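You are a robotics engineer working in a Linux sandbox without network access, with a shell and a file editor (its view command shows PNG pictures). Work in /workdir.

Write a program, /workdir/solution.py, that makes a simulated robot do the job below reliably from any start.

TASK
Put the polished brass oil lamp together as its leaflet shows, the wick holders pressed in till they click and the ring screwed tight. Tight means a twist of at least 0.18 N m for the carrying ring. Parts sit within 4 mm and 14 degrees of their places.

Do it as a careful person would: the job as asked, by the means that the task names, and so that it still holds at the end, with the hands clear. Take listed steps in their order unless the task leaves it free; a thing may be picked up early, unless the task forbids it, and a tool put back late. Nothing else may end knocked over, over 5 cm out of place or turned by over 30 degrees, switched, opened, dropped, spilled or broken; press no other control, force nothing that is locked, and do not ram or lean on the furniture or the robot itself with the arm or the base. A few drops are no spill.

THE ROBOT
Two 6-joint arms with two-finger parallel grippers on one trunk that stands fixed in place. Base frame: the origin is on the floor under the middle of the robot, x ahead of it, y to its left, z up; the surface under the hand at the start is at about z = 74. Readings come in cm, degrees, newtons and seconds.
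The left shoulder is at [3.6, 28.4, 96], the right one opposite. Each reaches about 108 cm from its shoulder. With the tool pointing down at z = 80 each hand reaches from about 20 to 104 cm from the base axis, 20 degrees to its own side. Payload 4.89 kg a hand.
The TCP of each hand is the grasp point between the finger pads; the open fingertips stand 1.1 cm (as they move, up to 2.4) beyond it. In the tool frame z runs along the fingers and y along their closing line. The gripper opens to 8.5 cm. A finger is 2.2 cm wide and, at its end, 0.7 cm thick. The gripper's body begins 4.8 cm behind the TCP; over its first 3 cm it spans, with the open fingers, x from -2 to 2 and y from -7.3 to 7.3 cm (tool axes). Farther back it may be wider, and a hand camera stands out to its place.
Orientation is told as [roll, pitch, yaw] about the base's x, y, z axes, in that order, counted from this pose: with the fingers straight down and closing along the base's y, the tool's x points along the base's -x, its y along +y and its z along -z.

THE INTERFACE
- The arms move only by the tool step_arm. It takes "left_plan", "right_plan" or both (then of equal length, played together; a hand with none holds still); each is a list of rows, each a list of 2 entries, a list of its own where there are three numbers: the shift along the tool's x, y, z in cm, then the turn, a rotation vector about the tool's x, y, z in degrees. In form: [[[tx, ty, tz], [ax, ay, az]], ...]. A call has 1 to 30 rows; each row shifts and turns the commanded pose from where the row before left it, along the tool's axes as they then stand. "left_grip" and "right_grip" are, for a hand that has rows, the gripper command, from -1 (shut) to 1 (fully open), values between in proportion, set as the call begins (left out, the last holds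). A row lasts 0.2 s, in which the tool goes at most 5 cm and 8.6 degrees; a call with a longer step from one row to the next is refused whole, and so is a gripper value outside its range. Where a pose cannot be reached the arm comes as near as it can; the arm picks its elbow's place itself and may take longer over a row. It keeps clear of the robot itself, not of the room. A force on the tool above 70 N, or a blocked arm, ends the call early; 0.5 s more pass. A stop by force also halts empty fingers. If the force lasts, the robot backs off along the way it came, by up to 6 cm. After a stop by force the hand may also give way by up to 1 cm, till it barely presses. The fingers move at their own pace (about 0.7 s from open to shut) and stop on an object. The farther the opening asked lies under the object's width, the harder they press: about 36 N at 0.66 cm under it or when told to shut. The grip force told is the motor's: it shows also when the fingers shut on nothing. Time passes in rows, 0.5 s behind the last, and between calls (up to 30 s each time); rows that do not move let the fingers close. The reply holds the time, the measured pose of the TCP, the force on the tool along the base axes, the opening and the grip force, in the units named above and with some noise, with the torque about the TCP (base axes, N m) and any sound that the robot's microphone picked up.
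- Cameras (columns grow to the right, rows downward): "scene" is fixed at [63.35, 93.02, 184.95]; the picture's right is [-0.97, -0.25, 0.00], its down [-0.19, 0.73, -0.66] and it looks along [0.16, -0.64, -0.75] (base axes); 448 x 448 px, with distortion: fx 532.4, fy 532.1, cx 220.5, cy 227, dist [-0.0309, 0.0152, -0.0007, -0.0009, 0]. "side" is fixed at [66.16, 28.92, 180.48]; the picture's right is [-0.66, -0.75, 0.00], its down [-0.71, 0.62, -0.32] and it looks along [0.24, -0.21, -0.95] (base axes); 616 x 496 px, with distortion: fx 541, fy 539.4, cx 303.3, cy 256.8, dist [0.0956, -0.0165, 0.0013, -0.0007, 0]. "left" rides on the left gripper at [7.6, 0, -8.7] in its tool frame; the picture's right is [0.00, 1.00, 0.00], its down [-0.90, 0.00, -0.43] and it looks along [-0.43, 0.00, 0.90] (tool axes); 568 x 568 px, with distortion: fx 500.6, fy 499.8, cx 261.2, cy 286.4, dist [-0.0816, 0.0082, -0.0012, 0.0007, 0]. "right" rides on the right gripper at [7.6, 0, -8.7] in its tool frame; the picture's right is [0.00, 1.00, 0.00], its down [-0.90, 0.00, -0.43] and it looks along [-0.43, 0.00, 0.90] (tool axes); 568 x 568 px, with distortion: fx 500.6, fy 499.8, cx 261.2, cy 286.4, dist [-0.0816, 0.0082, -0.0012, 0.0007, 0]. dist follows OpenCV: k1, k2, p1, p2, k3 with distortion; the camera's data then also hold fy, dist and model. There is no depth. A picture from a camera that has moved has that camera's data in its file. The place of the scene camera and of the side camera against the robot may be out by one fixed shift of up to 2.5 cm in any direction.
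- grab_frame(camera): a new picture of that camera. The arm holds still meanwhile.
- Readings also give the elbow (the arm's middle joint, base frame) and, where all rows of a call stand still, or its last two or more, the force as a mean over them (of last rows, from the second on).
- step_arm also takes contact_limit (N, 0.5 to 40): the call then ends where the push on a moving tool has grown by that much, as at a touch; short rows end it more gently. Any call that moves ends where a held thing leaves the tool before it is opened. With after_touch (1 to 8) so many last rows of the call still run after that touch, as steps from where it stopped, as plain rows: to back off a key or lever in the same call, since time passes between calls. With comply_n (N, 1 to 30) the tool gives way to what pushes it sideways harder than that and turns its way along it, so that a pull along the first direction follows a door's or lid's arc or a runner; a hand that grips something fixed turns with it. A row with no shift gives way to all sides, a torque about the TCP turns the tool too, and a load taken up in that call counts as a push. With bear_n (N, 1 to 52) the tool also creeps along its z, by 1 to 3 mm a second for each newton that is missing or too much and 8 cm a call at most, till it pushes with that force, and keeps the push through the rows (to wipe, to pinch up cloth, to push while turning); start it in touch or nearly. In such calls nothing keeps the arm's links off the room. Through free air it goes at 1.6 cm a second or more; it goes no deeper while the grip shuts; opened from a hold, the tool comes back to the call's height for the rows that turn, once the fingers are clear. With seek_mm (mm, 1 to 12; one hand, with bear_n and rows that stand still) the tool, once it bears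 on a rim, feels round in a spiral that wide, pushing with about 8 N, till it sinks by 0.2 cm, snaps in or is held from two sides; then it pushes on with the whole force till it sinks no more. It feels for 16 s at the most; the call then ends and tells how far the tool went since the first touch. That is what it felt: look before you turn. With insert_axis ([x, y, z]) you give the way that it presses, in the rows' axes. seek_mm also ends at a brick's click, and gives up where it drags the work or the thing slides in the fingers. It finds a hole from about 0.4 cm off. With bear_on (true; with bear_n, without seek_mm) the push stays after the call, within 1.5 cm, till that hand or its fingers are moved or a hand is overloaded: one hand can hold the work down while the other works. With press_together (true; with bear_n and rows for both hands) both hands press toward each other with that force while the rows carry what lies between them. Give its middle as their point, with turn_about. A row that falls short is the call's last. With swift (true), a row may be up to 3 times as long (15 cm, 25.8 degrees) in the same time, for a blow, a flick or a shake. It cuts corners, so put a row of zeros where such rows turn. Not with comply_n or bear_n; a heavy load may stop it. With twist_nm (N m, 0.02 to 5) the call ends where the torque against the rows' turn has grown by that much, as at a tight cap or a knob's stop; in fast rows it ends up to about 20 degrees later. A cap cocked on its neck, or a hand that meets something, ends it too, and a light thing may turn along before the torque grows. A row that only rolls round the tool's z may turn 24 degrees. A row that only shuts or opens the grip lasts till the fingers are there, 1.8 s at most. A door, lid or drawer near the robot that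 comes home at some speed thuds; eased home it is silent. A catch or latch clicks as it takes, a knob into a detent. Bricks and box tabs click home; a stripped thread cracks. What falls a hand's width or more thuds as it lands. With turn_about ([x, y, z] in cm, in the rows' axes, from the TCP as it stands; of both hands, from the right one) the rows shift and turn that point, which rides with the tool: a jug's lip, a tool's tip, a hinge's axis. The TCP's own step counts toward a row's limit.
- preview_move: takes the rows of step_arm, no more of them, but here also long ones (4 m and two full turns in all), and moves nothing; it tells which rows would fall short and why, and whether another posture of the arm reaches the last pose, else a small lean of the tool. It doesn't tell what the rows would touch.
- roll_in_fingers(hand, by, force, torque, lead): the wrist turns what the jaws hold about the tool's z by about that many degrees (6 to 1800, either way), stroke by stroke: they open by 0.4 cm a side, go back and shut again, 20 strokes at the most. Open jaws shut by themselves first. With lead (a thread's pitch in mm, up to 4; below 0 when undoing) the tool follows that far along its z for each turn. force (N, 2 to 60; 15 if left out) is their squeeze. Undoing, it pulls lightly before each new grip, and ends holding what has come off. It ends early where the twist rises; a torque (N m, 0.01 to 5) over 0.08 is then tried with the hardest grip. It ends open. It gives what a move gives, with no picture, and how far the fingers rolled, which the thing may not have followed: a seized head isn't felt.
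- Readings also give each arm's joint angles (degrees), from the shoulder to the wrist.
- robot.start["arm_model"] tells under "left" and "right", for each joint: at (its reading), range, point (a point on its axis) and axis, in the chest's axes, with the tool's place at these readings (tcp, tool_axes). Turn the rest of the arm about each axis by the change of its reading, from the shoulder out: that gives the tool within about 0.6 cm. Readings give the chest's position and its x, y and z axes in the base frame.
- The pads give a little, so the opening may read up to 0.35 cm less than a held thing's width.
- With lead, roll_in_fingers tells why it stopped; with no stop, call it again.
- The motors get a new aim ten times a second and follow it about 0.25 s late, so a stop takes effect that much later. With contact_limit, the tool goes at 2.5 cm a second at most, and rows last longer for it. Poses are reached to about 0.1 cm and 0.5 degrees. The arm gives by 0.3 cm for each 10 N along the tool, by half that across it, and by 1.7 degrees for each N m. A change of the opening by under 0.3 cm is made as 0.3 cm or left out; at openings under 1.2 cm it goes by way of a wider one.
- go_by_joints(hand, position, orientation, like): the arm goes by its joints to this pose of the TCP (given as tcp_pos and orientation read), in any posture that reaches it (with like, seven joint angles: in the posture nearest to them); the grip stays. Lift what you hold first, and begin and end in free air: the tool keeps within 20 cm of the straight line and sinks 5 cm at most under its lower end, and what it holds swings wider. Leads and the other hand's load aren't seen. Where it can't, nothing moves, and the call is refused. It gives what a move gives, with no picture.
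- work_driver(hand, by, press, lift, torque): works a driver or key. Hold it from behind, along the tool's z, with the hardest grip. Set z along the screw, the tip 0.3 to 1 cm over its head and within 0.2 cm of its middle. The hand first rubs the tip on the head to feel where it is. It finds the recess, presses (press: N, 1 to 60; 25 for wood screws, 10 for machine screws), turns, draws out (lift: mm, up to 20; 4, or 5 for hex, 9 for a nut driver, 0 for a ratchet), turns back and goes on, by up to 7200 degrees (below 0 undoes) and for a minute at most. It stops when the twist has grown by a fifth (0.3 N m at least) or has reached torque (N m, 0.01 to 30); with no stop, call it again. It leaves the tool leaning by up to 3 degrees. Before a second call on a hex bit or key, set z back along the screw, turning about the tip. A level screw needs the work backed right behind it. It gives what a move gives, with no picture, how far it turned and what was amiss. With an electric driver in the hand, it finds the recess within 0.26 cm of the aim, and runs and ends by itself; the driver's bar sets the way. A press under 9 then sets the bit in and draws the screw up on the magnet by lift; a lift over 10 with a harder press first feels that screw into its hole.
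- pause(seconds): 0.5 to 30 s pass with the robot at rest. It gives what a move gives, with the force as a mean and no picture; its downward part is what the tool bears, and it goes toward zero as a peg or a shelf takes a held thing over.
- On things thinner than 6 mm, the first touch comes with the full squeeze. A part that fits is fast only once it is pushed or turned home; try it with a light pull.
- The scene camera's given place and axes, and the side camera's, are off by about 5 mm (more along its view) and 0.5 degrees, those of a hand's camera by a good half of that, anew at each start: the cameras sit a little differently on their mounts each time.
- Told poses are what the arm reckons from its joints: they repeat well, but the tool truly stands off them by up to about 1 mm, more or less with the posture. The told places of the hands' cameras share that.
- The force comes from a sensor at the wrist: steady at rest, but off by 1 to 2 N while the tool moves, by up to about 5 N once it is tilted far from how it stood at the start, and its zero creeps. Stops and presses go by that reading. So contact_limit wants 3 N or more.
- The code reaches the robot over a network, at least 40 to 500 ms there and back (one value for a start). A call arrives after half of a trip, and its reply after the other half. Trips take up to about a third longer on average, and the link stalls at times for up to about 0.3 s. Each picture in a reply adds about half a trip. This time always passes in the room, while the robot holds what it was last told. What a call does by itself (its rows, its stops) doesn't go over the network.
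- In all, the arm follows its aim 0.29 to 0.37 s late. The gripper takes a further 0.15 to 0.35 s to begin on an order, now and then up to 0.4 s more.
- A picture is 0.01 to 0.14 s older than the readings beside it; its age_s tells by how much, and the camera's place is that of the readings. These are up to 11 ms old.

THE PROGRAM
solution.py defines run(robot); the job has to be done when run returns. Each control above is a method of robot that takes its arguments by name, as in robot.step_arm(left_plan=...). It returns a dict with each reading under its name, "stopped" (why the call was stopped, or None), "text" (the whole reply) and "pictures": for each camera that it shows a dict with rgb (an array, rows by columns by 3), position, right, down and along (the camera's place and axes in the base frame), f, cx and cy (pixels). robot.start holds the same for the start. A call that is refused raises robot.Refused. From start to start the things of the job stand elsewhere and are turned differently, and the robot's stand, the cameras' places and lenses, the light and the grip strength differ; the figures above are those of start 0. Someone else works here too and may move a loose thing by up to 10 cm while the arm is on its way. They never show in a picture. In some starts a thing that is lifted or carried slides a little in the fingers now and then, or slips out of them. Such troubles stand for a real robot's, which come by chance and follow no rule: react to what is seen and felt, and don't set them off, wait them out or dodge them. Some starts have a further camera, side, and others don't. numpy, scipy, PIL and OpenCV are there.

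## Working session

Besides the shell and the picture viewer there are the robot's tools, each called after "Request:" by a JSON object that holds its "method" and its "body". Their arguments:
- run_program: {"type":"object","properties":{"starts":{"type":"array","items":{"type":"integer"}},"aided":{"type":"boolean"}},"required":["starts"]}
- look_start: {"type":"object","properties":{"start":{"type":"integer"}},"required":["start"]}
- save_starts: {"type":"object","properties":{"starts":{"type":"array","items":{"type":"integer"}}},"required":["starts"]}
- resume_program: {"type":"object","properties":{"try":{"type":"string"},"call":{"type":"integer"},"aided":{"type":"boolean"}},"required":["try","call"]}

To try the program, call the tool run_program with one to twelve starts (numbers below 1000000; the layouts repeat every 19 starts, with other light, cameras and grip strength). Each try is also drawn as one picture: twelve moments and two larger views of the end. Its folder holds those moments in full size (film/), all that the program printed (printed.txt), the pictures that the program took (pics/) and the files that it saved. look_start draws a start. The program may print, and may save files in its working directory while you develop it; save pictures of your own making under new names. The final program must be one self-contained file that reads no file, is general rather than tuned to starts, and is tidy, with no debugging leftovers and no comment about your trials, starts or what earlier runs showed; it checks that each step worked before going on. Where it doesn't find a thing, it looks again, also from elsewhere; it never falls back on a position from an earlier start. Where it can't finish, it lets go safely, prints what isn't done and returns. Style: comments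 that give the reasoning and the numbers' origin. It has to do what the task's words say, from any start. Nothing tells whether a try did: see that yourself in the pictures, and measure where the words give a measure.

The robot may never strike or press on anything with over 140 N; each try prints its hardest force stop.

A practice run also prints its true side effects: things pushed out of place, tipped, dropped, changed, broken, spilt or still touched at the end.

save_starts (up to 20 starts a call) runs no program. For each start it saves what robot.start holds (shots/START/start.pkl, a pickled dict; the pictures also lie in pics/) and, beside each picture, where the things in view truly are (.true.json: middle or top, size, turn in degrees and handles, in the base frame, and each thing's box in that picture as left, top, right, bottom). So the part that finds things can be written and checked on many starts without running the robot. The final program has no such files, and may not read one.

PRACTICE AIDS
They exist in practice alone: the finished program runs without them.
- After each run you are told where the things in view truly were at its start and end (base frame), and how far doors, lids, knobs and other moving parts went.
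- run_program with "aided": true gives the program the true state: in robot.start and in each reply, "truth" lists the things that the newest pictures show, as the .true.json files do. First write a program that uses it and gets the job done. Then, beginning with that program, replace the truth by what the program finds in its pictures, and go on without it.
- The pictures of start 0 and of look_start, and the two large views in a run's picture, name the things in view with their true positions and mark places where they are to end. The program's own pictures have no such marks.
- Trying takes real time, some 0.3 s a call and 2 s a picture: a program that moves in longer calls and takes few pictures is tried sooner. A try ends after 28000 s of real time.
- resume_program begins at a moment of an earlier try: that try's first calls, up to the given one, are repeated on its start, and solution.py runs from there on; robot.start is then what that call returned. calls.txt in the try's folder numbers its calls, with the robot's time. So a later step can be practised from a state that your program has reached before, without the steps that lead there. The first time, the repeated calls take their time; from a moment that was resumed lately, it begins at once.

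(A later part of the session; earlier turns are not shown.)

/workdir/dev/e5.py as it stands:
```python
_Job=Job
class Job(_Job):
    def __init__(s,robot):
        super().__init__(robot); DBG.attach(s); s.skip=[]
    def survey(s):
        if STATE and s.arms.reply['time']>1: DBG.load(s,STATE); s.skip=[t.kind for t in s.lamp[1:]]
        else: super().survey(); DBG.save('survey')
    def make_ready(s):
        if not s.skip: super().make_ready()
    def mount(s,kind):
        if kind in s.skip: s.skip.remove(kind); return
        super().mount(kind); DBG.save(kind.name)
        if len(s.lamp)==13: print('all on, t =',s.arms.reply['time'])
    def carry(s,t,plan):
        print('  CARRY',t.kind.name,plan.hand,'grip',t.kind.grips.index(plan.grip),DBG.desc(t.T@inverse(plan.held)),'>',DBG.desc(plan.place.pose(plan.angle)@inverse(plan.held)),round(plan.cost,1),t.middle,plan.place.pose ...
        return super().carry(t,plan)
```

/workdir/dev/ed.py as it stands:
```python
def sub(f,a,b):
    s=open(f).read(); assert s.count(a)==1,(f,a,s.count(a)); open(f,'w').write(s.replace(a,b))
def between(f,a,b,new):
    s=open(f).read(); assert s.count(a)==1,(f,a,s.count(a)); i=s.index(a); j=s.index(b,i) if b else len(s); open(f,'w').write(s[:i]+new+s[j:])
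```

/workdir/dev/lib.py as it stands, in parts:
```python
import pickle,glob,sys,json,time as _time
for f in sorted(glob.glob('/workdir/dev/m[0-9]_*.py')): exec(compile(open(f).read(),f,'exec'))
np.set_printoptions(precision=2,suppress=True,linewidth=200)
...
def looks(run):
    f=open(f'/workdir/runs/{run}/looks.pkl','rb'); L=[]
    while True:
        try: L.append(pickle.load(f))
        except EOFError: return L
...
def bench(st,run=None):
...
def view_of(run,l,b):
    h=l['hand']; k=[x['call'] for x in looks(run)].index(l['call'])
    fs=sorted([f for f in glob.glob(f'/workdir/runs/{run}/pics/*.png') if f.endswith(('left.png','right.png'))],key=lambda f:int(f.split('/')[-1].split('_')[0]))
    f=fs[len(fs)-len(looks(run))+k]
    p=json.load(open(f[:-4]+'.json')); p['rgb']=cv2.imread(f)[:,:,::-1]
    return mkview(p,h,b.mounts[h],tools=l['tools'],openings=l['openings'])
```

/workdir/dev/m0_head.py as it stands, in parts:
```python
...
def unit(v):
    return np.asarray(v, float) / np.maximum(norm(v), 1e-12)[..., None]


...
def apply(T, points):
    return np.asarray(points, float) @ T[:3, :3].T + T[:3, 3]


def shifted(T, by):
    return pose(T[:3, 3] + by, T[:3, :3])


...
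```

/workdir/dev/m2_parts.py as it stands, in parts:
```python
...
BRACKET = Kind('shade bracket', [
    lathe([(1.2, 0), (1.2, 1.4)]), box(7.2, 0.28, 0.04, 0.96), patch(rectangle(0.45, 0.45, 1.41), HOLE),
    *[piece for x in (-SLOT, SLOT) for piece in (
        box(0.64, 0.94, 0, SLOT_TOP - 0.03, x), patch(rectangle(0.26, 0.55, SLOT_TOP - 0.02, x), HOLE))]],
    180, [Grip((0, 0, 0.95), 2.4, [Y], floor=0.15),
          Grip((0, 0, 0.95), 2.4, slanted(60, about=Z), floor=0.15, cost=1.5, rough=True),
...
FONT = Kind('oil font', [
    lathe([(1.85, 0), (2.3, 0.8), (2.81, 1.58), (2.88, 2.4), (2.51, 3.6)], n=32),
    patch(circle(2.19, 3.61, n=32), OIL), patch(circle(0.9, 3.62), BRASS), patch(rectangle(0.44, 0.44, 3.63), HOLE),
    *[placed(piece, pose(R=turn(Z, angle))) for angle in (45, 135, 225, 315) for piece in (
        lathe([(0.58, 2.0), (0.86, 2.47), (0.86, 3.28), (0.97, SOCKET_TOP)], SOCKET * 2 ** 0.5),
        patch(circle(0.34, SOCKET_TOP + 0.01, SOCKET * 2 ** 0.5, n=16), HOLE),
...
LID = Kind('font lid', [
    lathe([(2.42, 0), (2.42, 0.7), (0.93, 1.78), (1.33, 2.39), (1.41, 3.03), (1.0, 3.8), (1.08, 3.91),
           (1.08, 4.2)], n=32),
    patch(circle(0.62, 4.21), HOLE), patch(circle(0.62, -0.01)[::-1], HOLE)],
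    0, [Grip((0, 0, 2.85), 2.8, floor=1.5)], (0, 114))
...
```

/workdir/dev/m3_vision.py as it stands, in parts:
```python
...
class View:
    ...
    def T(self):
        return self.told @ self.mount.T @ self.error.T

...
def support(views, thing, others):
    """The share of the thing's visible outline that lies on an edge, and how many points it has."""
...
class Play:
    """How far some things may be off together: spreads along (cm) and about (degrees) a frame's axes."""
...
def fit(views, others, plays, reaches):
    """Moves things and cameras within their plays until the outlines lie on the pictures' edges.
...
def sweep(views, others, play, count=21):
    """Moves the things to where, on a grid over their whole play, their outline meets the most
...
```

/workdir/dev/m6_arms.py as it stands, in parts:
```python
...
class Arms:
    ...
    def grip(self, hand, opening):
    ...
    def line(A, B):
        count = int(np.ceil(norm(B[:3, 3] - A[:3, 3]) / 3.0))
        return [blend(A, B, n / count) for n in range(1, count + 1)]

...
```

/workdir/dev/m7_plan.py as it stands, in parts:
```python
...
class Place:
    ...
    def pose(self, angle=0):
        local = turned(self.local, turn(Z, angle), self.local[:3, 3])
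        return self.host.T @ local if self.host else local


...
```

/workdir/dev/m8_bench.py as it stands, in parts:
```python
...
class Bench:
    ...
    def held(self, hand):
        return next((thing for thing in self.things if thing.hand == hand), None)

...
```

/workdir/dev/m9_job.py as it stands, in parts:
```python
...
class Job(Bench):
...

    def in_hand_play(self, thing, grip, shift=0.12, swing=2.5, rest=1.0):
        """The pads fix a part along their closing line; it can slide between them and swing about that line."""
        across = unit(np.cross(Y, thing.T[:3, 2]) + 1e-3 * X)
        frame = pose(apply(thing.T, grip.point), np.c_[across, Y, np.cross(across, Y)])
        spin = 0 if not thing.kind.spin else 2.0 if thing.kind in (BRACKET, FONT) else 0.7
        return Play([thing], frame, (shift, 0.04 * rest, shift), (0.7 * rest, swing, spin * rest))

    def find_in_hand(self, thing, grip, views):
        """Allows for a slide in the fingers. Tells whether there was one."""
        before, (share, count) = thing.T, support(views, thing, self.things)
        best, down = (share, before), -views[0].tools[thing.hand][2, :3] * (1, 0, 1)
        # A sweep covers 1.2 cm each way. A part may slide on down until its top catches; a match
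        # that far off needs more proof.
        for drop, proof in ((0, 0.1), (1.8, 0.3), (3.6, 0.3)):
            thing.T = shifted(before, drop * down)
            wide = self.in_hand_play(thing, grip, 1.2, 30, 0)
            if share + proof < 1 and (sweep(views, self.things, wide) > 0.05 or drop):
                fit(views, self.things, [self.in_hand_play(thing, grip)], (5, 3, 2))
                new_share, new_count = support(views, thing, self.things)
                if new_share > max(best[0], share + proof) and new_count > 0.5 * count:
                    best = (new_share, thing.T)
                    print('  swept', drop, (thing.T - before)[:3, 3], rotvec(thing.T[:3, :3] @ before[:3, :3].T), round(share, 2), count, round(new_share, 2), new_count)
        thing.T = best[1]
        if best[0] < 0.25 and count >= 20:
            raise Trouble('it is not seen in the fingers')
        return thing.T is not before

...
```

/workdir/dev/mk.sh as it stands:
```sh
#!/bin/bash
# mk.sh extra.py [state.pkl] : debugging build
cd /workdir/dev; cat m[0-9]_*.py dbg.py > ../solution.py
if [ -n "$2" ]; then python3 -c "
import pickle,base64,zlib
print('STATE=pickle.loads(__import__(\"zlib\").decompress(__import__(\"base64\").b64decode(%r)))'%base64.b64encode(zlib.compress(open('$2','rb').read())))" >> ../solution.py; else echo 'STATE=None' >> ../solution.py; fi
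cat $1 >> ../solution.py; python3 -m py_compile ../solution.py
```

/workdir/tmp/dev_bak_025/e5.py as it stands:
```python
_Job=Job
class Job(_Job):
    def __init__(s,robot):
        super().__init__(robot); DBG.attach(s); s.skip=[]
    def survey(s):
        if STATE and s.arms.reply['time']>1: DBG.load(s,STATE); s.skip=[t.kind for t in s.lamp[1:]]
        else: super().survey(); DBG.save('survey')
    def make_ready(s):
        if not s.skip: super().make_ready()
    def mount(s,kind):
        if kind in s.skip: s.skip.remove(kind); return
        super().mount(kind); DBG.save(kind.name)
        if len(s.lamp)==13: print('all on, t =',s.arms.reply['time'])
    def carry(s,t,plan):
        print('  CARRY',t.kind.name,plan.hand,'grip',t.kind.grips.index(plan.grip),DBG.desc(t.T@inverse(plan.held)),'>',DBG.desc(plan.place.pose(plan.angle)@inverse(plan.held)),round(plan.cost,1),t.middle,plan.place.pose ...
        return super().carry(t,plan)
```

View /workdir/tmp/a.png

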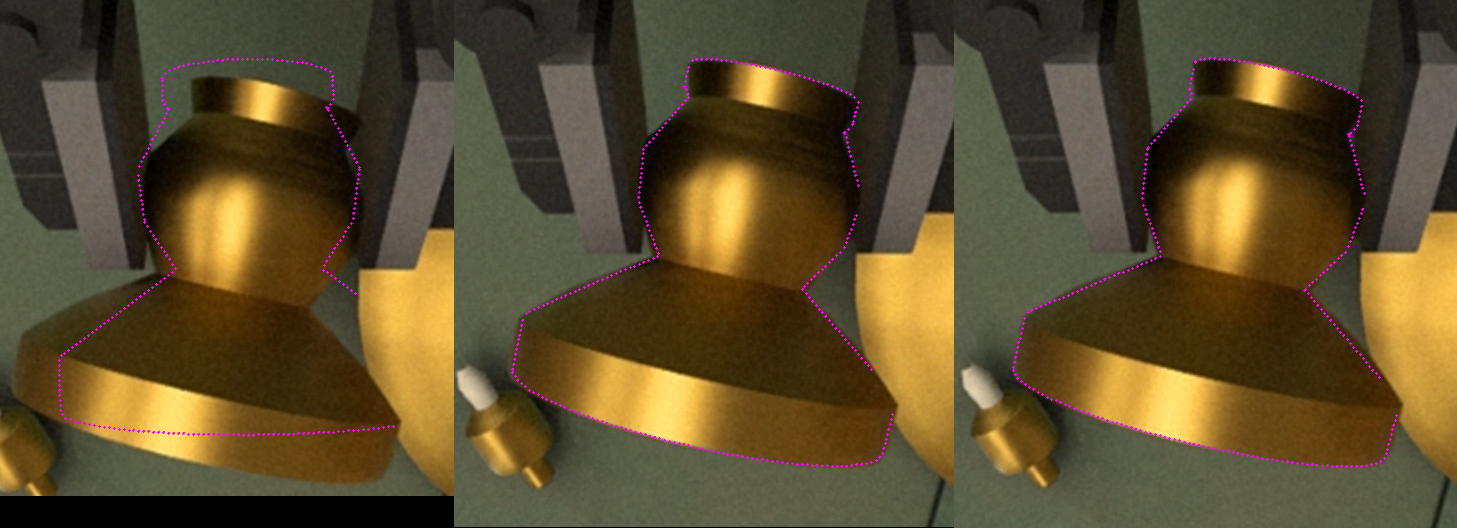

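```bash
cd /workdir/dev; grep -n "in_hand_play" m*.py t_*.py | cut -c1-160; cat > /tmp/p.py <<'E'
import sys; sys.path.insert(0,'/workdir/dev')
from ed import *
between('m9_job.py','    def in_hand_play(','                new_share, new_count','''    def pad_axes(self, thing, grip):
        """Axes at a held part's grip: across the part, along the closing line and along the part."""
        across = unit(np.cross(Y, thing.T[:3, 2]) + 1e-3 * X)
        return pose(apply(thing.T, grip.point), np.c_[across, Y, np.cross(across, Y)])

    def in_hand_play(self, thing, grip):
        """The pads fix a part along their closing line; it can slide between them and swing about that line."""
        spin = 0 if not thing.kind.spin else 2.0 if thing.kind in (BRACKET, FONT) else 0.7
        return Play([thing], self.pad_axes(thing, grip), (0.12, 0.04, 0.12), (0.7, 2.5, spin))

    def find_in_hand(self, thing, grip, views):
        """Allows for a slide in the fingers. Tells whether there was one."""
        before, (share, count) = thing.T, support(views, thing, self.things)
        best, down = (share, before), -views[0].tools[thing.hand][2, :3] * (1, 0, 1)
        # A part may also swivel where it is held by a bulge, or slide on down until its top catches.
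        # A match that far off needs more proof.
        slide, swivel = ((1.2, 0, 1.2), (0, 30, 0), 21), ((0.4, 0, 0.4), (24, 24, 0), 9)
        for drop, (shift, swing, steps), proof in ((0, slide, 0.1), (0, swivel, 0.3), (1.8, slide, 0.3),
                                                   (3.6, slide, 0.3)):
            thing.T = shifted(before, drop * down)
            wide = Play([thing], self.pad_axes(thing, grip), shift, swing)
            if share + proof < 1 and (sweep(views, self.things, wide, steps) > 0.05 or drop):
                fit(views, self.things, [self.in_hand_play(thing, grip)], (5, 3, 2))
''')
sub('m9_job.py',"if new_share > max(best[0], share + proof) and","if new_share > max(best[0] + 0.05, share + proof) and")
E
python3 /tmp/p.py; cat > t_sw.py <<'E'
from lib import *
run='026_start140'; LL=looks(run)
l=[x for x in LL if x['call']==250][0]; b=bench(l,run); v=view_of(run,l,b)
t=b.held(l['hand']); T0=t.T
print(b.find_in_hand(t,LID.grips[0],[v]),support([v],t,b.things))
E
python3 t_sw.py; ./mk.sh e5.py
```

```text
m9_job.py:184:    def in_hand_play(self, thing, grip, shift=0.12, swing=2.5, rest=1.0):
m9_job.py:199:            wide = self.in_hand_play(thing, grip, 1.2, 30, 0)
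m9_job.py:201:                fit(views, self.things, [self.in_hand_play(thing, grip)], (5, 3, 2))
m9_job.py:242:        fit([view], self.things, [self.in_hand_play(thing, grip)], (6, 3, 2))
m9_job.py:274:            plays = [self.in_hand_play(thing, plan.grip)] + [wobble(view, 0.15) for view in views[1:]]
t_geo.py:12:    plays=[b.in_hand_play(w,WICK.grips[0],rest=2),wobble(views[1],.2),Play(b.lamp,b.lamp[0].T,(.15,.15,.1),(.1,.1,1.5)),sliding([font],.05,2)]
t_slide.py:24:        fit([v],b.things,[b.in_hand_play(t,G)],(6,3,2)); e0=err(); s0=support([v],t,b.things); t0=_time.time()
t_sw.py:15:print(sweep([v],b.things,b.in_hand_play(t,LID.grips[0],0.6,24,0).__class__([t],b.in_hand_play(t,LID.grips[0]).frame,(0.4,0,0.4),(24,24,0)),9),time.ti
  swept 0 [-1.04  0.    2.43] [ -0. -30.   0.] 0.03 200 0.17 217
  swept 0 [0.26 0.62 0.01] [-6.74 -0.91 11.29] 0.03 200 0.79 229
True (np.float64(0.7860262008733624), 229)
```

Request:
{"method": "run_program", "body": {"starts": [150,151,152,153,154,155,156,157,158,159,160,161], "aided": true}}

```text
start 150: the program ran to its end; ended at 1096 s after 511 calls; force stops 2, the hardest at 70 N; side effects: none; picture: runs/027_start150/film.png
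truly, at the start (base frame, cm): baluster middle [64.2, 20.0, 76.3], turned 56.0 degrees; drip pan middle [84.5, 44.2, 74.9], turned 88.0 degrees; shade bracket middle [72.7, 39.6, 74.7], turned -102.0 degrees; oil font middle [77.2, -10.0, 75.8], turned -141.0 degrees; font lid middle [66.8, 9.8, 76.1], turned -173.0 degrees; lamp shade middle [85.0, -29.2, 78.6], turned -90.0 degrees; lamp shade middle [85.0, -34.8, 78.6], turned -90.0 degrees; wick holder middle [74.2, 16.3, 74.7], turned 132.0 degrees; wick holder middle [84.0, -40.6, 74.7], turned 0.0 degrees; wick holder middle [62.9, -1.2, 74.7], turned -78.0 degrees; wick holder middle [61.3, -22.1, 74.7], turned -127.0 degrees; carrying ring middle [72.6, -22.4, 74.9], turned -33.0 degrees; lamp foot middle [81.0, 5.0, 83.5], turned -90.0 degrees
truly, at the end (base frame, cm): baluster middle [81.0, 4.9, 78.9], turned 60.0 degrees; drip pan middle [81.0, 4.9, 82.1], turned 73.0 degrees; shade bracket middle [81.0, 4.9, 83.7], turned -89.0 degrees; oil font middle [81.0, 4.9, 86.2], turned -179.0 degrees; font lid middle [81.0, 4.9, 90.1], turned -170.0 degrees; lamp shade middle [80.9, 12.5, 87.4], turned -89.0 degrees; lamp shade middle [81.1, -2.7, 87.4], turned -89.0 degrees; wick holder middle [85.0, 1.0, 88.6], turned -134.0 degrees; wick holder middle [76.9, 8.8, 88.5], turned -141.0 degrees; wick holder middle [84.9, 8.9, 88.6], turned 135.0 degrees; wick holder middle [77.0, 0.8, 88.6], turned 169.0 degrees; carrying ring middle [81.0, 5.0, 94.9], turned 52.0 degrees
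405 wick holder: stopped in row 4 (right hand): the force on the tool passed its limit at 70 N (the readings are from after the stop); the commanded pose is now the measured one
504 all on, t = 1079.0

start 151: the program ran to its end; ended at 1244 s after 515 calls; force stops 0; side effects: none; picture: runs/027_start151/film.png
truly, at the start (base frame, cm): baluster middle [77.2, 21.7, 76.3], turned 152.0 degrees; drip pan middle [90.5, 23.8, 74.9], turned -56.0 degrees; shade bracket middle [83.8, 45.9, 74.7], turned -67.0 degrees; oil font middle [95.2, -14.8, 75.8], turned 67.0 degrees; font lid middle [69.0, 30.8, 76.1], turned -67.0 degrees; lamp shade middle [90.0, -29.2, 78.6], turned -90.0 degrees; lamp shade middle [90.0, -34.8, 78.6], turned -90.0 degrees; wick holder middle [76.1, -0.2, 74.7], turned 38.0 degrees; wick holder middle [68.6, 8.8, 74.7], turned -64.0 degrees; wick holder middle [64.9, -17.7, 74.7], turned 104.0 degrees; wick holder middle [84.1, -31.7, 74.7], turned 156.0 degrees; carrying ring middle [82.2, -23.9, 74.9], turned -77.0 degrees; lamp foot middle [86.0, 5.0, 83.5], turned -90.0 degrees
truly, at the end (base frame, cm): baluster middle [86.0, 4.9, 78.9], turned 136.0 degrees; drip pan middle [86.0, 4.9, 82.1], turned -69.0 degrees; shade bracket middle [85.9, 4.9, 83.7], turned 89.0 degrees; oil font middle [85.9, 4.9, 86.2], turned 89.0 degrees; font lid middle [85.9, 4.9, 90.1], turned -83.0 degrees; lamp shade middle [86.0, 12.5, 87.4], turned -90.0 degrees; lamp shade middle [85.8, -2.7, 87.4], turned -91.0 degrees; wick holder middle [82.0, 9.0, 88.5], turned -159.0 degrees; wick holder middle [90.0, 8.8, 88.6], turned 129.0 degrees; wick holder middle [81.9, 1.0, 88.5], turned -1.0 degrees; wick holder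 middle [89.9, 0.8, 88.6], turned -136.0 degrees; carrying ring middle [86.0, 5.0, 94.9], turned 51.0 degrees
311 wick holder: the fingers missed it
410 wick holder: no hand can get it to its place
508 all on, t = 1223.6

start 152: the program ran to its end; ended at 1017 s after 489 calls; force stops 0; side effects: none; picture: runs/027_start152/film.png
truly, at the start (base frame, cm): baluster middle [75.8, 8.1, 76.3], turned -89.0 degrees; drip pan middle [87.3, 26.9, 74.9], turned 92.0 degrees; shade bracket middle [88.2, 45.2, 74.7], turned 58.0 degrees; oil font middle [92.2, -17.6, 75.8], turned -51.0 degrees; font lid middle [77.5, 40.2, 76.1], turned 122.0 degrees; lamp shade middle [90.0, -29.2, 78.6], turned -90.0 degrees; lamp shade middle [90.0, -34.8, 78.6], turned -90.0 degrees; wick holder middle [75.7, 19.2, 74.7], turned 57.0 degrees; wick holder middle [79.1, -34.2, 74.7], turned 119.0 degrees; wick holder middle [74.7, 1.5, 74.7], turned -101.0 degrees; wick holder middle [87.9, -6.0, 74.7], turned 154.0 degrees; carrying ring middle [78.0, -24.2, 74.9], turned 113.0 degrees; lamp foot middle [86.0, 5.0, 83.5], turned -90.0 degrees
truly, at the end (base frame, cm): baluster middle [86.1, 5.0, 78.9], turned -88.0 degrees; drip pan middle [86.0, 5.0, 82.1], turned 77.0 degrees; shade bracket middle [85.9, 4.9, 83.7], turned -90.0 degrees; oil font middle [86.0, 4.9, 86.2], turned -91.0 degrees; font lid middle [86.0, 4.9, 90.1], turned 91.0 degrees; lamp shade middle [86.0, 12.5, 87.4], turned -90.0 degrees; lamp shade middle [85.9, -2.7, 87.4], turned -91.0 degrees; wick holder middle [90.0, 8.9, 88.6], turned 130.0 degrees; wick holder middle [90.0, 0.9, 88.6], turned -136.0 degrees; wick holder middle [82.0, 8.9, 88.6], turned 165.0 degrees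; wick holder middle [82.0, 0.9, 88.5], turned -176.0 degrees; carrying ring middle [86.0, 5.0, 94.9], turned 52.0 degrees
482 all on, t = 999.8

start 153: the program ran to its end; ended at 1040 s after 494 calls; force stops 0; side effects: none; picture: runs/027_start153/film.png
truly, at the start (base frame, cm): baluster middle [73.5, 24.7, 76.3], turned -8.0 degrees; drip pan middle [89.0, 21.5, 74.9], turned 1.0 degrees; shade bracket middle [85.4, 36.3, 74.7], turned -161.0 degrees; oil font middle [65.3, -0.3, 75.8], turned 92.0 degrees; font lid middle [65.0, 23.9, 76.1], turned -167.0 degrees; lamp shade middle [85.0, -29.2, 78.6], turned -90.0 degrees; lamp shade middle [85.0, -34.8, 78.6], turned -90.0 degrees; wick holder middle [80.1, -5.0, 74.7], turned 43.0 degrees; wick holder middle [62.0, -22.2, 74.7], turned 87.0 degrees; wick holder middle [73.7, -7.0, 74.7], turned -65.0 degrees; wick holder middle [92.2, -19.5, 74.7], turned 153.0 degrees; carrying ring middle [82.5, -11.8, 74.9], turned -108.0 degrees; lamp foot middle [81.0, 5.0, 83.5], turned -90.0 degrees
truly, at the end (base frame, cm): baluster middle [81.0, 4.9, 78.9], turned -24.0 degrees; drip pan middle [81.1, 4.9, 82.1], turned -15.0 degrees; shade bracket middle [81.1, 4.9, 83.7], turned 92.0 degrees; oil font middle [81.1, 4.9, 86.2], turned 92.0 degrees; font lid middle [81.1, 4.9, 90.1], turned -178.0 degrees; lamp shade middle [80.8, 12.5, 87.4], turned -88.0 degrees; lamp shade middle [81.3, -2.7, 87.4], turned -88.0 degrees; wick holder middle [77.0, 8.8, 88.5], turned -170.0 degrees; wick holder middle [85.2, 1.1, 88.6], turned -137.0 degrees; wick holder middle [85.0, 9.0, 88.6], turned 122.0 degrees; wick holder middle [77.2, 0.8, 88.6], turned -163.0 degrees; carrying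 ring middle [81.1, 4.9, 94.9], turned -127.0 degrees
487 all on, t = 1021.8

start 154: the program ran to its end; ended at 1114 s after 504 calls; force stops 0; side effects: none; picture: runs/027_start154/film.png
truly, at the start (base frame, cm): baluster middle [63.4, 15.0, 76.3], turned -5.0 degrees; drip pan middle [77.7, 32.7, 74.9], turned 90.0 degrees; shade bracket middle [81.9, 49.3, 74.7], turned -25.0 degrees; oil font middle [87.2, -0.5, 75.8], turned -91.0 degrees; font lid middle [67.8, 47.5, 76.1], turned -121.0 degrees; lamp shade middle [85.0, -19.2, 78.6], turned -90.0 degrees; lamp shade middle [85.0, -24.8, 78.6], turned -90.0 degrees; wick holder middle [95.9, 10.4, 74.7], turned 146.0 degrees; wick holder middle [68.9, 11.1, 74.7], turned 70.0 degrees; wick holder middle [67.9, 20.9, 74.7], turned 6.0 degrees; wick holder middle [82.4, -12.7, 74.7], turned 90.0 degrees; carrying ring middle [74.1, 0.1, 74.9], turned -68.0 degrees; lamp foot middle [81.0, 15.0, 83.5], turned -90.0 degrees
truly, at the end (base frame, cm): baluster middle [81.1, 14.9, 78.9], turned -1.0 degrees; drip pan middle [81.0, 14.9, 82.1], turned 77.0 degrees; shade bracket middle [81.0, 14.9, 83.7], turned -89.0 degrees; oil font middle [81.0, 14.9, 86.2], turned -179.0 degrees; font lid middle [80.9, 15.0, 90.1], turned -149.0 degrees; lamp shade middle [81.1, 7.3, 87.4], turned -89.0 degrees; lamp shade middle [80.8, 22.5, 87.4], turned -89.0 degrees; wick holder middle [77.1, 10.9, 88.5], turned -111.0 degrees; wick holder middle [77.0, 18.9, 88.5], turned -170.0 degrees; wick holder middle [85.0, 19.0, 88.6], turned 130.0 degrees; wick holder middle [85.1, 11.0, 88.6], turned -120.0 degrees; carrying ring middle [81.1, 15.0, 94.9], turned 52.0 degrees
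399 wick holder: no free way for the left hand
497 all on, t = 1092.2

start 155: the program ran to its end; ended at 1094 s after 471 calls; force stops 0; side effects: none; picture: runs/027_start155/film.png
truly, at the start (base frame, cm): baluster middle [74.9, 33.6, 76.3], turned 36.0 degrees; drip pan middle [92.0, 32.1, 74.9], turned -119.0 degrees; shade bracket middle [62.2, 42.2, 74.7], turned -103.0 degrees; oil font middle [90.4, -13.7, 75.8], turned 15.0 degrees; font lid middle [68.8, 11.0, 76.1], turned 116.0 degrees; lamp shade middle [85.0, -24.2, 78.6], turned -90.0 degrees; lamp shade middle [85.0, -29.8, 78.6], turned -90.0 degrees; wick holder middle [81.0, -15.3, 74.7], turned -15.0 degrees; wick holder middle [75.0, -7.4, 74.7], turned 98.0 degrees; wick holder middle [64.5, -25.0, 74.7], turned 88.0 degrees; wick holder middle [71.6, -4.4, 74.7], turned 91.0 degrees; carrying ring middle [61.0, 21.1, 74.9], turned 68.0 degrees; lamp foot middle [81.0, 10.0, 83.5], turned -90.0 degrees
truly, at the end (base frame, cm): baluster middle [81.1, 10.0, 78.9], turned 20.0 degrees; drip pan middle [81.1, 9.9, 82.1], turned -135.0 degrees; shade bracket middle [81.1, 9.9, 83.7], turned -89.0 degrees; oil font middle [81.1, 10.0, 86.2], turned 0.0 degrees; font lid middle [81.0, 10.0, 90.1], turned 117.0 degrees; lamp shade middle [81.1, 2.3, 87.4], turned -89.0 degrees; lamp shade middle [81.0, 17.6, 87.4], turned -89.0 degrees; wick holder middle [85.1, 6.0, 88.6], turned -135.0 degrees; wick holder middle [77.1, 6.0, 88.5], turned -136.0 degrees; wick holder middle [77.1, 14.0, 88.5], turned -151.0 degrees; wick holder middle [85.1, 14.0, 88.6], turned 135.0 degrees; carrying ring middle [81.1, 10.0, 94.9], turned 50.0 degrees
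464 all on, t = 1073.1

start 156: the program ran to its end; ended at 1030 s after 463 calls; force stops 0; side effects: none; picture: runs/027_start156/film.png
truly, at the start (base frame, cm): baluster middle [68.1, 51.3, 76.3], turned 77.0 degrees; drip pan middle [91.7, 33.3, 74.9], turned 171.0 degrees; shade bracket middle [90.9, 46.2, 74.7], turned -19.0 degrees; oil font middle [82.3, -2.9, 75.8], turned -6.0 degrees; font lid middle [82.0, 59.5, 76.1], turned 147.0 degrees; lamp shade middle [85.0, -19.2, 78.6], turned -90.0 degrees; lamp shade middle [85.0, -24.8, 78.6], turned -90.0 degrees; wick holder middle [92.9, -1.1, 74.7], turned -120.0 degrees; wick holder middle [64.8, 21.6, 74.7], turned -14.0 degrees; wick holder middle [79.2, -12.4, 74.7], turned -61.0 degrees; wick holder middle [61.8, -11.7, 74.7], turned -158.0 degrees; carrying ring middle [66.6, 4.8, 74.9], turned -161.0 degrees; lamp foot middle [81.0, 15.0, 83.5], turned -90.0 degrees
truly, at the end (base frame, cm): baluster middle [81.1, 14.9, 78.9], turned 49.0 degrees; drip pan middle [81.0, 14.9, 82.1], turned 157.0 degrees; shade bracket middle [81.0, 14.9, 83.7], turned -90.0 degrees; oil font middle [81.1, 14.9, 86.2], turned 0.0 degrees; font lid middle [81.0, 14.9, 90.1], turned 115.0 degrees; lamp shade middle [81.1, 7.3, 87.4], turned -90.0 degrees; lamp shade middle [81.0, 22.5, 87.4], turned -89.0 degrees; wick holder middle [77.0, 18.9, 88.5], turned -154.0 degrees; wick holder middle [85.1, 10.9, 88.6], turned -119.0 degrees; wick holder middle [77.1, 10.9, 88.6], turned -120.0 degrees; wick holder middle [85.0, 18.9, 88.5], turned 129.0 degrees; carrying ring middle [81.0, 14.9, 94.9], turned -129.0 degrees
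456 all on, t = 1006.9

start 157: the program ran to its end; ended at 1175 s after 563 calls; force stops 0; side effects: none; picture: runs/027_start157/film.png
truly, at the start (base frame, cm): baluster middle [65.6, 25.1, 76.3], turned 5.0 degrees; drip pan middle [78.6, 27.1, 74.9], turned 49.0 degrees; shade bracket middle [71.4, 40.3, 74.7], turned 179.0 degrees; oil font middle [87.2, -4.7, 75.8], turned 22.0 degrees; font lid middle [64.0, 18.3, 76.1], turned -77.0 degrees; lamp shade middle [85.0, -24.2, 78.6], turned -90.0 degrees; lamp shade middle [85.0, -29.8, 78.6], turned -90.0 degrees; wick holder middle [97.0, -22.3, 74.7], turned -156.0 degrees; wick holder middle [61.8, -7.6, 74.7], turned 136.0 degrees; wick holder middle [83.9, -15.2, 74.7], turned 128.0 degrees; wick holder middle [92.5, -33.8, 74.7], turned -13.0 degrees; carrying ring middle [94.6, 19.4, 74.9], turned 152.0 degrees; lamp foot middle [81.0, 10.0, 83.5], turned -90.0 degrees
truly, at the end (base frame, cm): baluster middle [81.1, 10.0, 78.9], turned -10.0 degrees; drip pan middle [81.0, 10.0, 82.1], turned 30.0 degrees; shade bracket middle [81.0, 10.0, 83.7], turned 89.0 degrees; oil font middle [81.0, 10.0, 86.2], turned -1.0 degrees; font lid middle [81.0, 10.0, 90.1], turned -92.0 degrees; lamp shade middle [85.0, -24.2, 78.6], turned -90.0 degrees; lamp shade middle [85.0, -29.8, 78.6], turned -90.0 degrees; wick holder middle [85.0, 5.9, 88.6], turned -136.0 degrees; wick holder middle [15.9, 8.9, 5.3], turned -46.0 degrees; wick holder middle [85.1, 13.9, 88.6], turned 113.0 degrees; wick holder middle [77.1, 14.1, 88.5], turned 178.0 degrees; carrying ring middle [81.0, 10.0, 94.9], turned 51.0 degrees
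41 baluster: it is not where it was
307 wick holder: stopped in row 9 (left hand): the held thing left the tool; the commanded pose is now the measured one
561 Stopped: the wick holder is nowhere to be seen. Not done: wick holder, lamp shade, lamp shade.

start 158: the program ran to its end; ended at 1012 s after 483 calls; force stops 0; side effects: none; picture: runs/027_start158/film.png
truly, at the start (base frame, cm): baluster middle [91.8, 9.4, 76.3], turned 120.0 degrees; drip pan middle [73.6, 24.1, 74.9], turned -105.0 degrees; shade bracket middle [91.6, 40.7, 74.7], turned -91.0 degrees; oil font middle [72.1, -41.0, 75.8], turned 161.0 degrees; font lid middle [101.7, 26.9, 76.1], turned -119.0 degrees; lamp shade middle [85.0, -29.2, 78.6], turned -90.0 degrees; lamp shade middle [85.0, -34.8, 78.6], turned -90.0 degrees; wick holder middle [67.4, -5.1, 74.7], turned -52.0 degrees; wick holder middle [61.8, -16.7, 74.7], turned 31.0 degrees; wick holder middle [82.8, -13.8, 74.7], turned -91.0 degrees; wick holder middle [67.1, 5.9, 74.7], turned -17.0 degrees; carrying ring middle [82.8, -6.6, 74.9], turned 139.0 degrees; lamp foot middle [81.0, 5.0, 83.5], turned -90.0 degrees
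truly, at the end (base frame, cm): baluster middle [81.0, 4.9, 78.9], turned 100.0 degrees; drip pan middle [80.9, 4.9, 82.1], turned -121.0 degrees; shade bracket middle [80.9, 4.9, 83.7], turned 89.0 degrees; oil font middle [80.9, 5.0, 86.2], turned 179.0 degrees; font lid middle [80.9, 5.0, 90.1], turned -138.0 degrees; lamp shade middle [80.9, 12.5, 87.4], turned -90.0 degrees; lamp shade middle [80.8, -2.7, 87.4], turned -91.0 degrees; wick holder middle [77.0, 9.0, 88.6], turned 134.0 degrees; wick holder middle [84.9, 0.9, 88.6], turned -138.0 degrees; wick holder middle [76.9, 1.0, 88.5], turned -151.0 degrees; wick holder middle [85.0, 8.9, 88.6], turned 134.0 degrees; carrying ring middle [81.0, 5.0, 94.9], turned 52.0 degrees
41 baluster: it is not where it was
476 all on, t = 995.0

start 159: the program ran to its end; ended at 1246 s after 505 calls; force stops 0; side effects: none; picture: runs/027_start159/film.png
truly, at the start (base frame, cm): baluster middle [96.9, 49.1, 76.3], turned -29.0 degrees; drip pan middle [83.6, 36.2, 74.9], turned -9.0 degrees; shade bracket middle [61.2, 33.2, 74.7], turned 92.0 degrees; oil font middle [86.6, -10.3, 75.8], turned -100.0 degrees; font lid middle [69.4, 38.6, 76.1], turned -97.0 degrees; lamp shade middle [85.0, -24.2, 78.6], turned -90.0 degrees; lamp shade middle [85.0, -29.8, 78.6], turned -90.0 degrees; wick holder middle [70.7, 11.7, 74.7], turned -90.0 degrees; wick holder middle [67.9, 4.4, 74.7], turned 127.0 degrees; wick holder middle [74.7, -25.8, 74.7], turned 135.0 degrees; wick holder middle [75.2, 0.3, 74.7], turned 158.0 degrees; carrying ring middle [65.8, -29.2, 74.9], turned 6.0 degrees; lamp foot middle [81.0, 10.0, 83.5], turned -90.0 degrees
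truly, at the end (base frame, cm): baluster middle [81.1, 9.9, 78.9], turned -61.0 degrees; drip pan middle [81.1, 10.0, 82.1], turned -26.0 degrees; shade bracket middle [81.1, 10.0, 83.7], turned 90.0 degrees; oil font middle [81.1, 10.0, 86.2], turned -90.0 degrees; font lid middle [81.2, 10.0, 90.1], turned -126.0 degrees; lamp shade middle [81.0, 2.4, 87.4], turned -90.0 degrees; lamp shade middle [81.2, 17.6, 87.4], turned -90.0 degrees; wick holder middle [77.1, 14.0, 88.6], turned 126.0 degrees; wick holder middle [85.1, 6.0, 88.6], turned -135.0 degrees; wick holder middle [85.1, 14.0, 88.6], turned 136.0 degrees; wick holder middle [77.1, 6.0, 88.5], turned -141.0 degrees; carrying ring middle [81.1, 10.0, 94.9], turned 32.0 degrees
416 wick holder: it is not where it was
498 all on, t = 1225.0

start 160: the program ran to its end; ended at 1066 s after 512 calls; force stops 0; side effects: none; picture: runs/027_start160/film.png
truly, at the start (base frame, cm): baluster middle [67.8, 26.6, 76.3], turned -121.0 degrees; drip pan middle [85.6, 25.8, 74.9], turned -89.0 degrees; shade bracket middle [86.9, 38.0, 74.7], turned 172.0 degrees; oil font middle [88.4, -6.6, 75.8], turned -32.0 degrees; font lid middle [62.2, 43.8, 76.1], turned 164.0 degrees; lamp shade middle [85.0, -24.2, 78.6], turned -90.0 degrees; lamp shade middle [85.0, -29.8, 78.6], turned -90.0 degrees; wick holder middle [92.7, 7.9, 74.7], turned 2.0 degrees; wick holder middle [77.4, -38.9, 74.7], turned 151.0 degrees; wick holder middle [84.2, -17.6, 74.7], turned -143.0 degrees; wick holder middle [70.8, 0.0, 74.7], turned 158.0 degrees; carrying ring middle [70.9, -30.8, 74.9], turned -41.0 degrees; lamp foot middle [81.0, 10.0, 83.5], turned -90.0 degrees
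truly, at the end (base frame, cm): baluster middle [81.1, 10.0, 78.9], turned -137.0 degrees; drip pan middle [81.1, 10.0, 82.1], turned -104.0 degrees; shade bracket middle [81.1, 10.0, 83.7], turned 90.0 degrees; oil font middle [81.1, 10.0, 86.2], turned 0.0 degrees; font lid middle [81.1, 10.0, 90.1], turned 134.0 degrees; lamp shade middle [81.1, 17.7, 87.4], turned -91.0 degrees; lamp shade middle [81.0, 2.4, 87.4], turned -90.0 degrees; wick holder middle [77.1, 14.0, 88.6], turned 125.0 degrees; wick holder middle [85.1, 6.0, 88.6], turned -134.0 degrees; wick holder middle [77.1, 6.0, 88.5], turned -142.0 degrees; wick holder middle [85.1, 14.0, 88.6], turned 135.0 degrees; carrying ring middle [81.1, 10.0, 94.9], turned 59.0 degrees
505 all on, t = 1047.1

start 161: the program ran to its end; ended at 1345 s after 454 calls; force stops 0; side effects: none; picture: runs/027_start161/film.png
truly, at the start (base frame, cm): baluster middle [66.4, 6.3, 76.3], turned -85.0 degrees; drip pan middle [95.8, 34.8, 74.9], turned -135.0 degrees; shade bracket middle [72.2, 46.8, 74.7], turned -179.0 degrees; oil font middle [81.1, -12.3, 75.8], turned 59.0 degrees; font lid middle [66.7, 28.5, 76.1], turned -176.0 degrees; lamp shade middle [85.0, -29.2, 78.6], turned -90.0 degrees; lamp shade middle [85.0, -34.8, 78.6], turned -90.0 degrees; wick holder middle [69.8, 13.7, 74.7], turned -12.0 degrees; wick holder middle [64.6, -5.3, 74.7], turned -109.0 degrees; wick holder middle [93.1, -30.8, 74.7], turned 37.0 degrees; wick holder middle [63.2, -31.9, 74.7], turned -128.0 degrees; carrying ring middle [84.3, 20.8, 74.9], turned 160.0 degrees; lamp foot middle [81.0, 5.0, 83.5], turned -90.0 degrees
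truly, at the end (base frame, cm): baluster middle [81.1, 5.0, 78.9], turned -83.0 degrees; drip pan middle [81.0, 5.0, 82.1], turned -154.0 degrees; shade bracket middle [81.0, 5.0, 83.7], turned 90.0 degrees; oil font middle [81.1, 5.0, 86.2], turned 90.0 degrees; font lid middle [81.0, 5.0, 90.1], turned 166.0 degrees; lamp shade middle [85.0, -29.2, 78.6], turned -90.0 degrees; lamp shade middle [85.0, -34.8, 78.6], turned -90.0 degrees; wick holder middle [77.1, 9.0, 88.5], turned 143.0 degrees; wick holder middle [85.1, 9.0, 88.6], turned 134.0 degrees; wick holder middle [100.9, -30.0, 74.8], turned 99.0 degrees; wick holder middle [85.0, 1.0, 88.6], turned -140.0 degrees; carrying ring middle [81.0, 5.0, 94.9], turned 53.0 degrees
391 wick holder: the fingers missed it
396 wick holder: no hand can get it to its place
400 wick holder: no hand can get it to its place
404 wick holder: no hand can get it to its place
408 wick holder: no hand can get it to its place
412 wick holder: no hand can get it to its place
416 wick holder: no hand can get it to its place
420 wick holder: no hand can get it to its place
424 wick holder: no hand can get it to its place
428 wick holder: no hand can get it to its place
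432 wick holder: no hand can get it to its place
436 wick holder: no hand can get it to its place
440 wick holder: no hand can get it to its place
444 wick holder: no hand can get it to its place
448 wick holder: no hand can get it to its place
452 wick holder: no hand can get it to its place
452 Stopped: the wick holder would not go on. Not done: wick holder, lamp shade, lamp shade.
```

```bash
cd /workdir/dev; echo 157; awk '{ if ($1 ~ /^[0-9]+$/) n=$1; if (n>=292 && n<=322) print }' ../runs/027_start157/log.txt | grep -v "seated wick" | cut -c1-200; echo; echo 161;  awk '{ if ($1 ~ /^[0-9]+$/) n=$1; if (n>=376 && n<=397) print }' ../runs/027_start161/log.txt | grep -v "seated wick" | cut -c1-200
```

```text
157
292 648.6 L 2  [81.03, 9.97, 96.88] h-127 l-0 F [0.4, 0.4, -0.1] [-0.05, 0.03, 0.28] 0.64  
#   twist 0.28 -113.0 0.64 
293 649.7 L 2  [81.03, 9.97, 96.88] h-130 l-0 F [0.7, -0.1, -0.1] [-0.02, 0.13, 0.31] 0.67  
#   twist 0.31 -116.0 0.67 
294 651.5 L 1 {'grip': 0.32} [81.03, 9.97, 96.88] h-130 l-0 F [0.65, 0.09, -0.11] [0.0, 0.09, 0.0] 5.63  
295 picture left
#   find_lamp False 0.32 0.25 [0.89 0.86] [ 0.1  -0.14  0.  ] [ 0.   -0.   -0.29]
#   seated carrying ring [-0.02  0.03  0.01] 0.89 104
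#   == state carrying ring at call 295
#   CARRY wick holder left grip 0 h136 l-8 > h-46 l82 3.4 [61.83 -7.61 74.74] [85.25 13.83 87.01]
296 660.4 L 1 {'grip': -0.13} [81.04, 9.97, 96.88] h-130 l-0 F [0.75, 0.17, -0.1] [-0.03, 0.11, 0.0] 3.78  
297 667.1 L 30  [67.39, -3.27, 105.44] h64 l-2 F [2.0, 0.2, -0.5] [-0.02, 0.28, -0.03] 3.78  
298 671.5 L 18  [61.05, -6.74, 81.84] h135 l-8 F [0.7, 1.1, 0.3] [-0.13, 0.08, 0.0] 3.78  
299 picture left
#   seen wick holder [-0.   -0.07  0.  ] [ 0.95 81.  ]
300 674.2 L 4 {'contact_limit': 6} [61.03, -7.01, 77.47] h136 l-8 F [0.4, 0.5, 0.7] [-0.07, 0.05, -0.01] 3.78  
301 675.7 L 4  [61.12, -6.93, 77.51] h136 l-8 F [0.9, 0.6, -0.3] [-0.09, 0.12, -0.02] 3.78  
302 677.5 L 5 {'contact_limit': 5} [61.12, -7.03, 76.76] h136 l-8 F [0.9, 1.3, 0.7] [-0.18, 0.15, -0.02] 3.78  
#   down None [-0.   -0.03  0.05]
303 679.0 L 1 {'grip': -1.0} [61.12, -7.03, 76.76] h136 l-8 F [0.96, 1.13, 0.63] [-0.16, 0.14, -0.03] 1.47  
304 680.0 L 1  [61.12, -7.03, 76.76] h136 l-8 F [0.93, 1.14, 0.61] [-0.15, 0.13, -0.02] 1.47  
305 681.7 L 5  [61.09, -7.02, 81.72] h136 l-8 F [0.5, 0.4, -0.5] [-0.06, 0.06, -0.03] 1.47  
306 picture left HELD wick holder [0.08 0.01 0.  ] tilt +0
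#   held 1.47 [ 0.09  0.04 -0.02] [ 0.22 -0.18 -0.  ] (0.7291666666666666, 96)
307 684.5 L 30  [61.12, -7.04, 94.58] h136 l-8 F [1.1, 0.9, 0.0] [-0.13, 0.14, -0.05] 0.0 stopped in row 9 (left hand): the held thing left the tool; the commanded pose is now the measured one ['heard
# wick holder: stopped in row 9 (left hand): the held thing left the tool; the commanded pose is now the measured one
308 685.4 L 1 {'grip': -1.0} [61.12, -7.04, 94.59] h136 l-8 F [1.52, 0.65, -0.05] [-0.1, 0.22, -0.06] 0.0  ['heard: thud, thud']
309 686.4 L 1  [61.12, -7.04, 94.59] h136 l-8 F [1.52, 0.64, -0.06] [-0.12, 0.19, -0.06] 0.0  
310 687.3 L 1 {'grip': -1.0} [61.12, -7.04, 94.59] h136 l-8 F [1.52, 0.65, -0.08] [-0.12, 0.2, -0.06] 0.0  
311 688.2 L 1  [61.12, -7.04, 94.59] h136 l-8 F [1.51, 0.65, -0.08] [-0.1, 0.22, -0.06] 0.0  
312 689.6 L 1 {'grip': -0.65} [61.12, -7.04, 94.59] h136 l-8 F [1.52, 0.63, -0.06] [-0.12, 0.2, -0.06] 1.47  
313 690.7 L 2  [61.11, -7.02, 97.55] h136 l-8 F [0.9, 0.2, -0.4] [-0.01, 0.11, -0.04] 1.47  
314 692.7 L 1 {'grip': 1.0} [61.11, -7.02, 97.55] h136 l-8 F [1.02, 0.11, -0.42] [-0.01, 0.12, -0.03] 8.51  
315 697.2 L 19  [51.87, -7.78, 99.2] h0 l3 F [0.9, 0.7, 0.0] [-0.1, 0.13, -0.01] 8.51  
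316 picture left OFF wick holder [ 68.01 -24.17  69.44] tilt +0 true [15.9, 8.9, 5.3] t90 y-46.0
317 700.6 L 10  [58.39, -17.07, 99.09] h70 l2 F [0.6, 0.3, 0.4] [-0.05, 0.12, 0.01] 8.51  
318 picture left
319 705.9 L 20  [58.45, 1.53, 99.21] h-70 l2 F [0.4, 0.2, 0.5] [-0.01, 0.04, 0.0] 8.51  
320 picture left
321 708.5 L 7  [45.66, 1.48, 93.67] h-30 l24 F [1.2, 1.7, 0.2] [-0.19, 0.15, -0.12] 8.51  
322 picture left

161
376 779.0 L 4  [76.11, 9.99, 90.75] h-45 l79 F [0.5, -4.7, 11.99] [0.12, -0.1, 0.44] 0.55  
#   press [-0.07 -0.02  0.11] [ 0.8   0.   12.59] 0.55 
377 780.5 L 4  [76.16, 9.97, 90.61] h-45 l79 F [1.58, -4.73, 17.18] [0.07, -0.13, 0.42] 0.55  ['heard: snap']
#   press [-0.02 -0.04 -0.03] [ 1.88 -0.03 17.78] 0.55 heard: snap
378 782.0 L 4  [76.16, 9.96, 90.62] h-45 l78 F [0.96, -4.96, 7.87] [0.13, -0.09, 0.44] 0.55  
#   eased [-0.02 -0.05 -0.02] [ 1.26 -0.26  8.47]
379 783.5 L 4  [76.17, 9.96, 90.63] h-45 l78 F [0.53, -4.65, 2.58] [0.16, -0.07, 0.44] 0.55  
#   eased [-0.01 -0.05 -0.01] [0.83 0.05 3.18]
380 784.8 L 1 {'grip': -0.44} [76.18, 9.98, 90.53] h-45 l78 F [0.02, -4.37, 0.79] [0.26, 0.03, 0.46] 2.4  
381 785.9 L 2  [76.19, 9.97, 92.99] h-45 l78 F [-0.3, -5.3, -0.5] [0.24, 0.0, 0.52] 2.4  
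382 picture left
#   == state wick holder at call 382
#   CARRY wick holder right grip 0 h37 l0 > h0 l-0 3.2 [ 93.26 -30.9   74.74] [ 80.45 -14.    74.74]
383 795.5 R 1 {'grip': -0.13} [62.05, 0.38, 96.54] h30 l49 F [-1.08, -1.7, 0.85] [0.14, 0.02, 0.13] 3.72  
384 801.7 R 27  [93.73, -30.48, 81.67] h37 l0 F [-0.7, 0.7, -0.3] [-0.08, -0.1, 0.0] 3.72  
385 picture right UNKNOWN seedling pot [130.0, -54.1, 78.3] t0 y180.0
#   seen wick holder [-0.06  0.04  0.  ] [ 0.99 79.  ]
386 804.3 R 4 {'contact_limit': 6} [93.71, -30.5, 77.46] h37 l-0 F [-0.7, 0.5, -0.2] [-0.05, -0.12, 0.0] 3.72  
387 805.8 R 4 {'contact_limit': 5} [93.62, -30.54, 76.61] h37 l-0 F [-0.6, 0.7, 0.2] [-0.08, -0.08, 0.02] 3.72  
#   down None [-0.06 -0.04 -0.06]
388 807.3 R 1 {'grip': -1.0} [93.63, -30.55, 76.62] h37 l-0 F [-0.57, 0.67, 0.16] [-0.08, -0.12, 0.01] 0.0  
389 808.2 R 1  [93.63, -30.55, 76.62] h37 l-0 F [-0.61, 0.68, 0.15] [-0.08, -0.1, 0.02] 0.0  
390 809.7 R 1 {'grip': -0.13} [93.63, -30.55, 76.62] h37 l-0 F [-0.57, 0.68, 0.15] [-0.09, -0.08, 0.01] 3.67  
391 811.2 R 4  [93.63, -30.53, 81.68] h37 l-0 F [-0.6, 0.4, -0.2] [-0.04, -0.08, -0.02] 3.67  
# wick holder: the fingers missed it
392 812.8 R 1 {'grip': 1.0} [93.63, -30.54, 81.67] h37 l-0 F [-0.66, 0.49, -0.4] [-0.03, -0.12, -0.02] 8.51  
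393 815.0 R 7  [83.2, -30.81, 99.14] h0 l2 F [-0.8, 0.5, 0.0] [-0.03, -0.11, -0.01] 8.51  
394 picture right OFF wick holder [-15.86  31.06  13.79] tilt -90 true [100.9, -30.0, 74.8] t90 y99.0
#   detected wick holder [101.08 -30.07  74.74] [1.]
395 818.0 R 10  [89.98, -40.16, 99.15] h70 l2 F [-0.7, 0.7, -0.2] [-0.09, -0.09, -0.01] 8.51  
396 picture right
#   detected wick holder [101.06 -30.09  74.74] [1. 1.]
# wick holder: no hand can get it to its place
397 850.9 R 10  [91.13, -30.16, 99.25] h0 l2 F [-0.2, 0.4, -0.3] [-0.04, -0.05, 0.0] 8.51  
```

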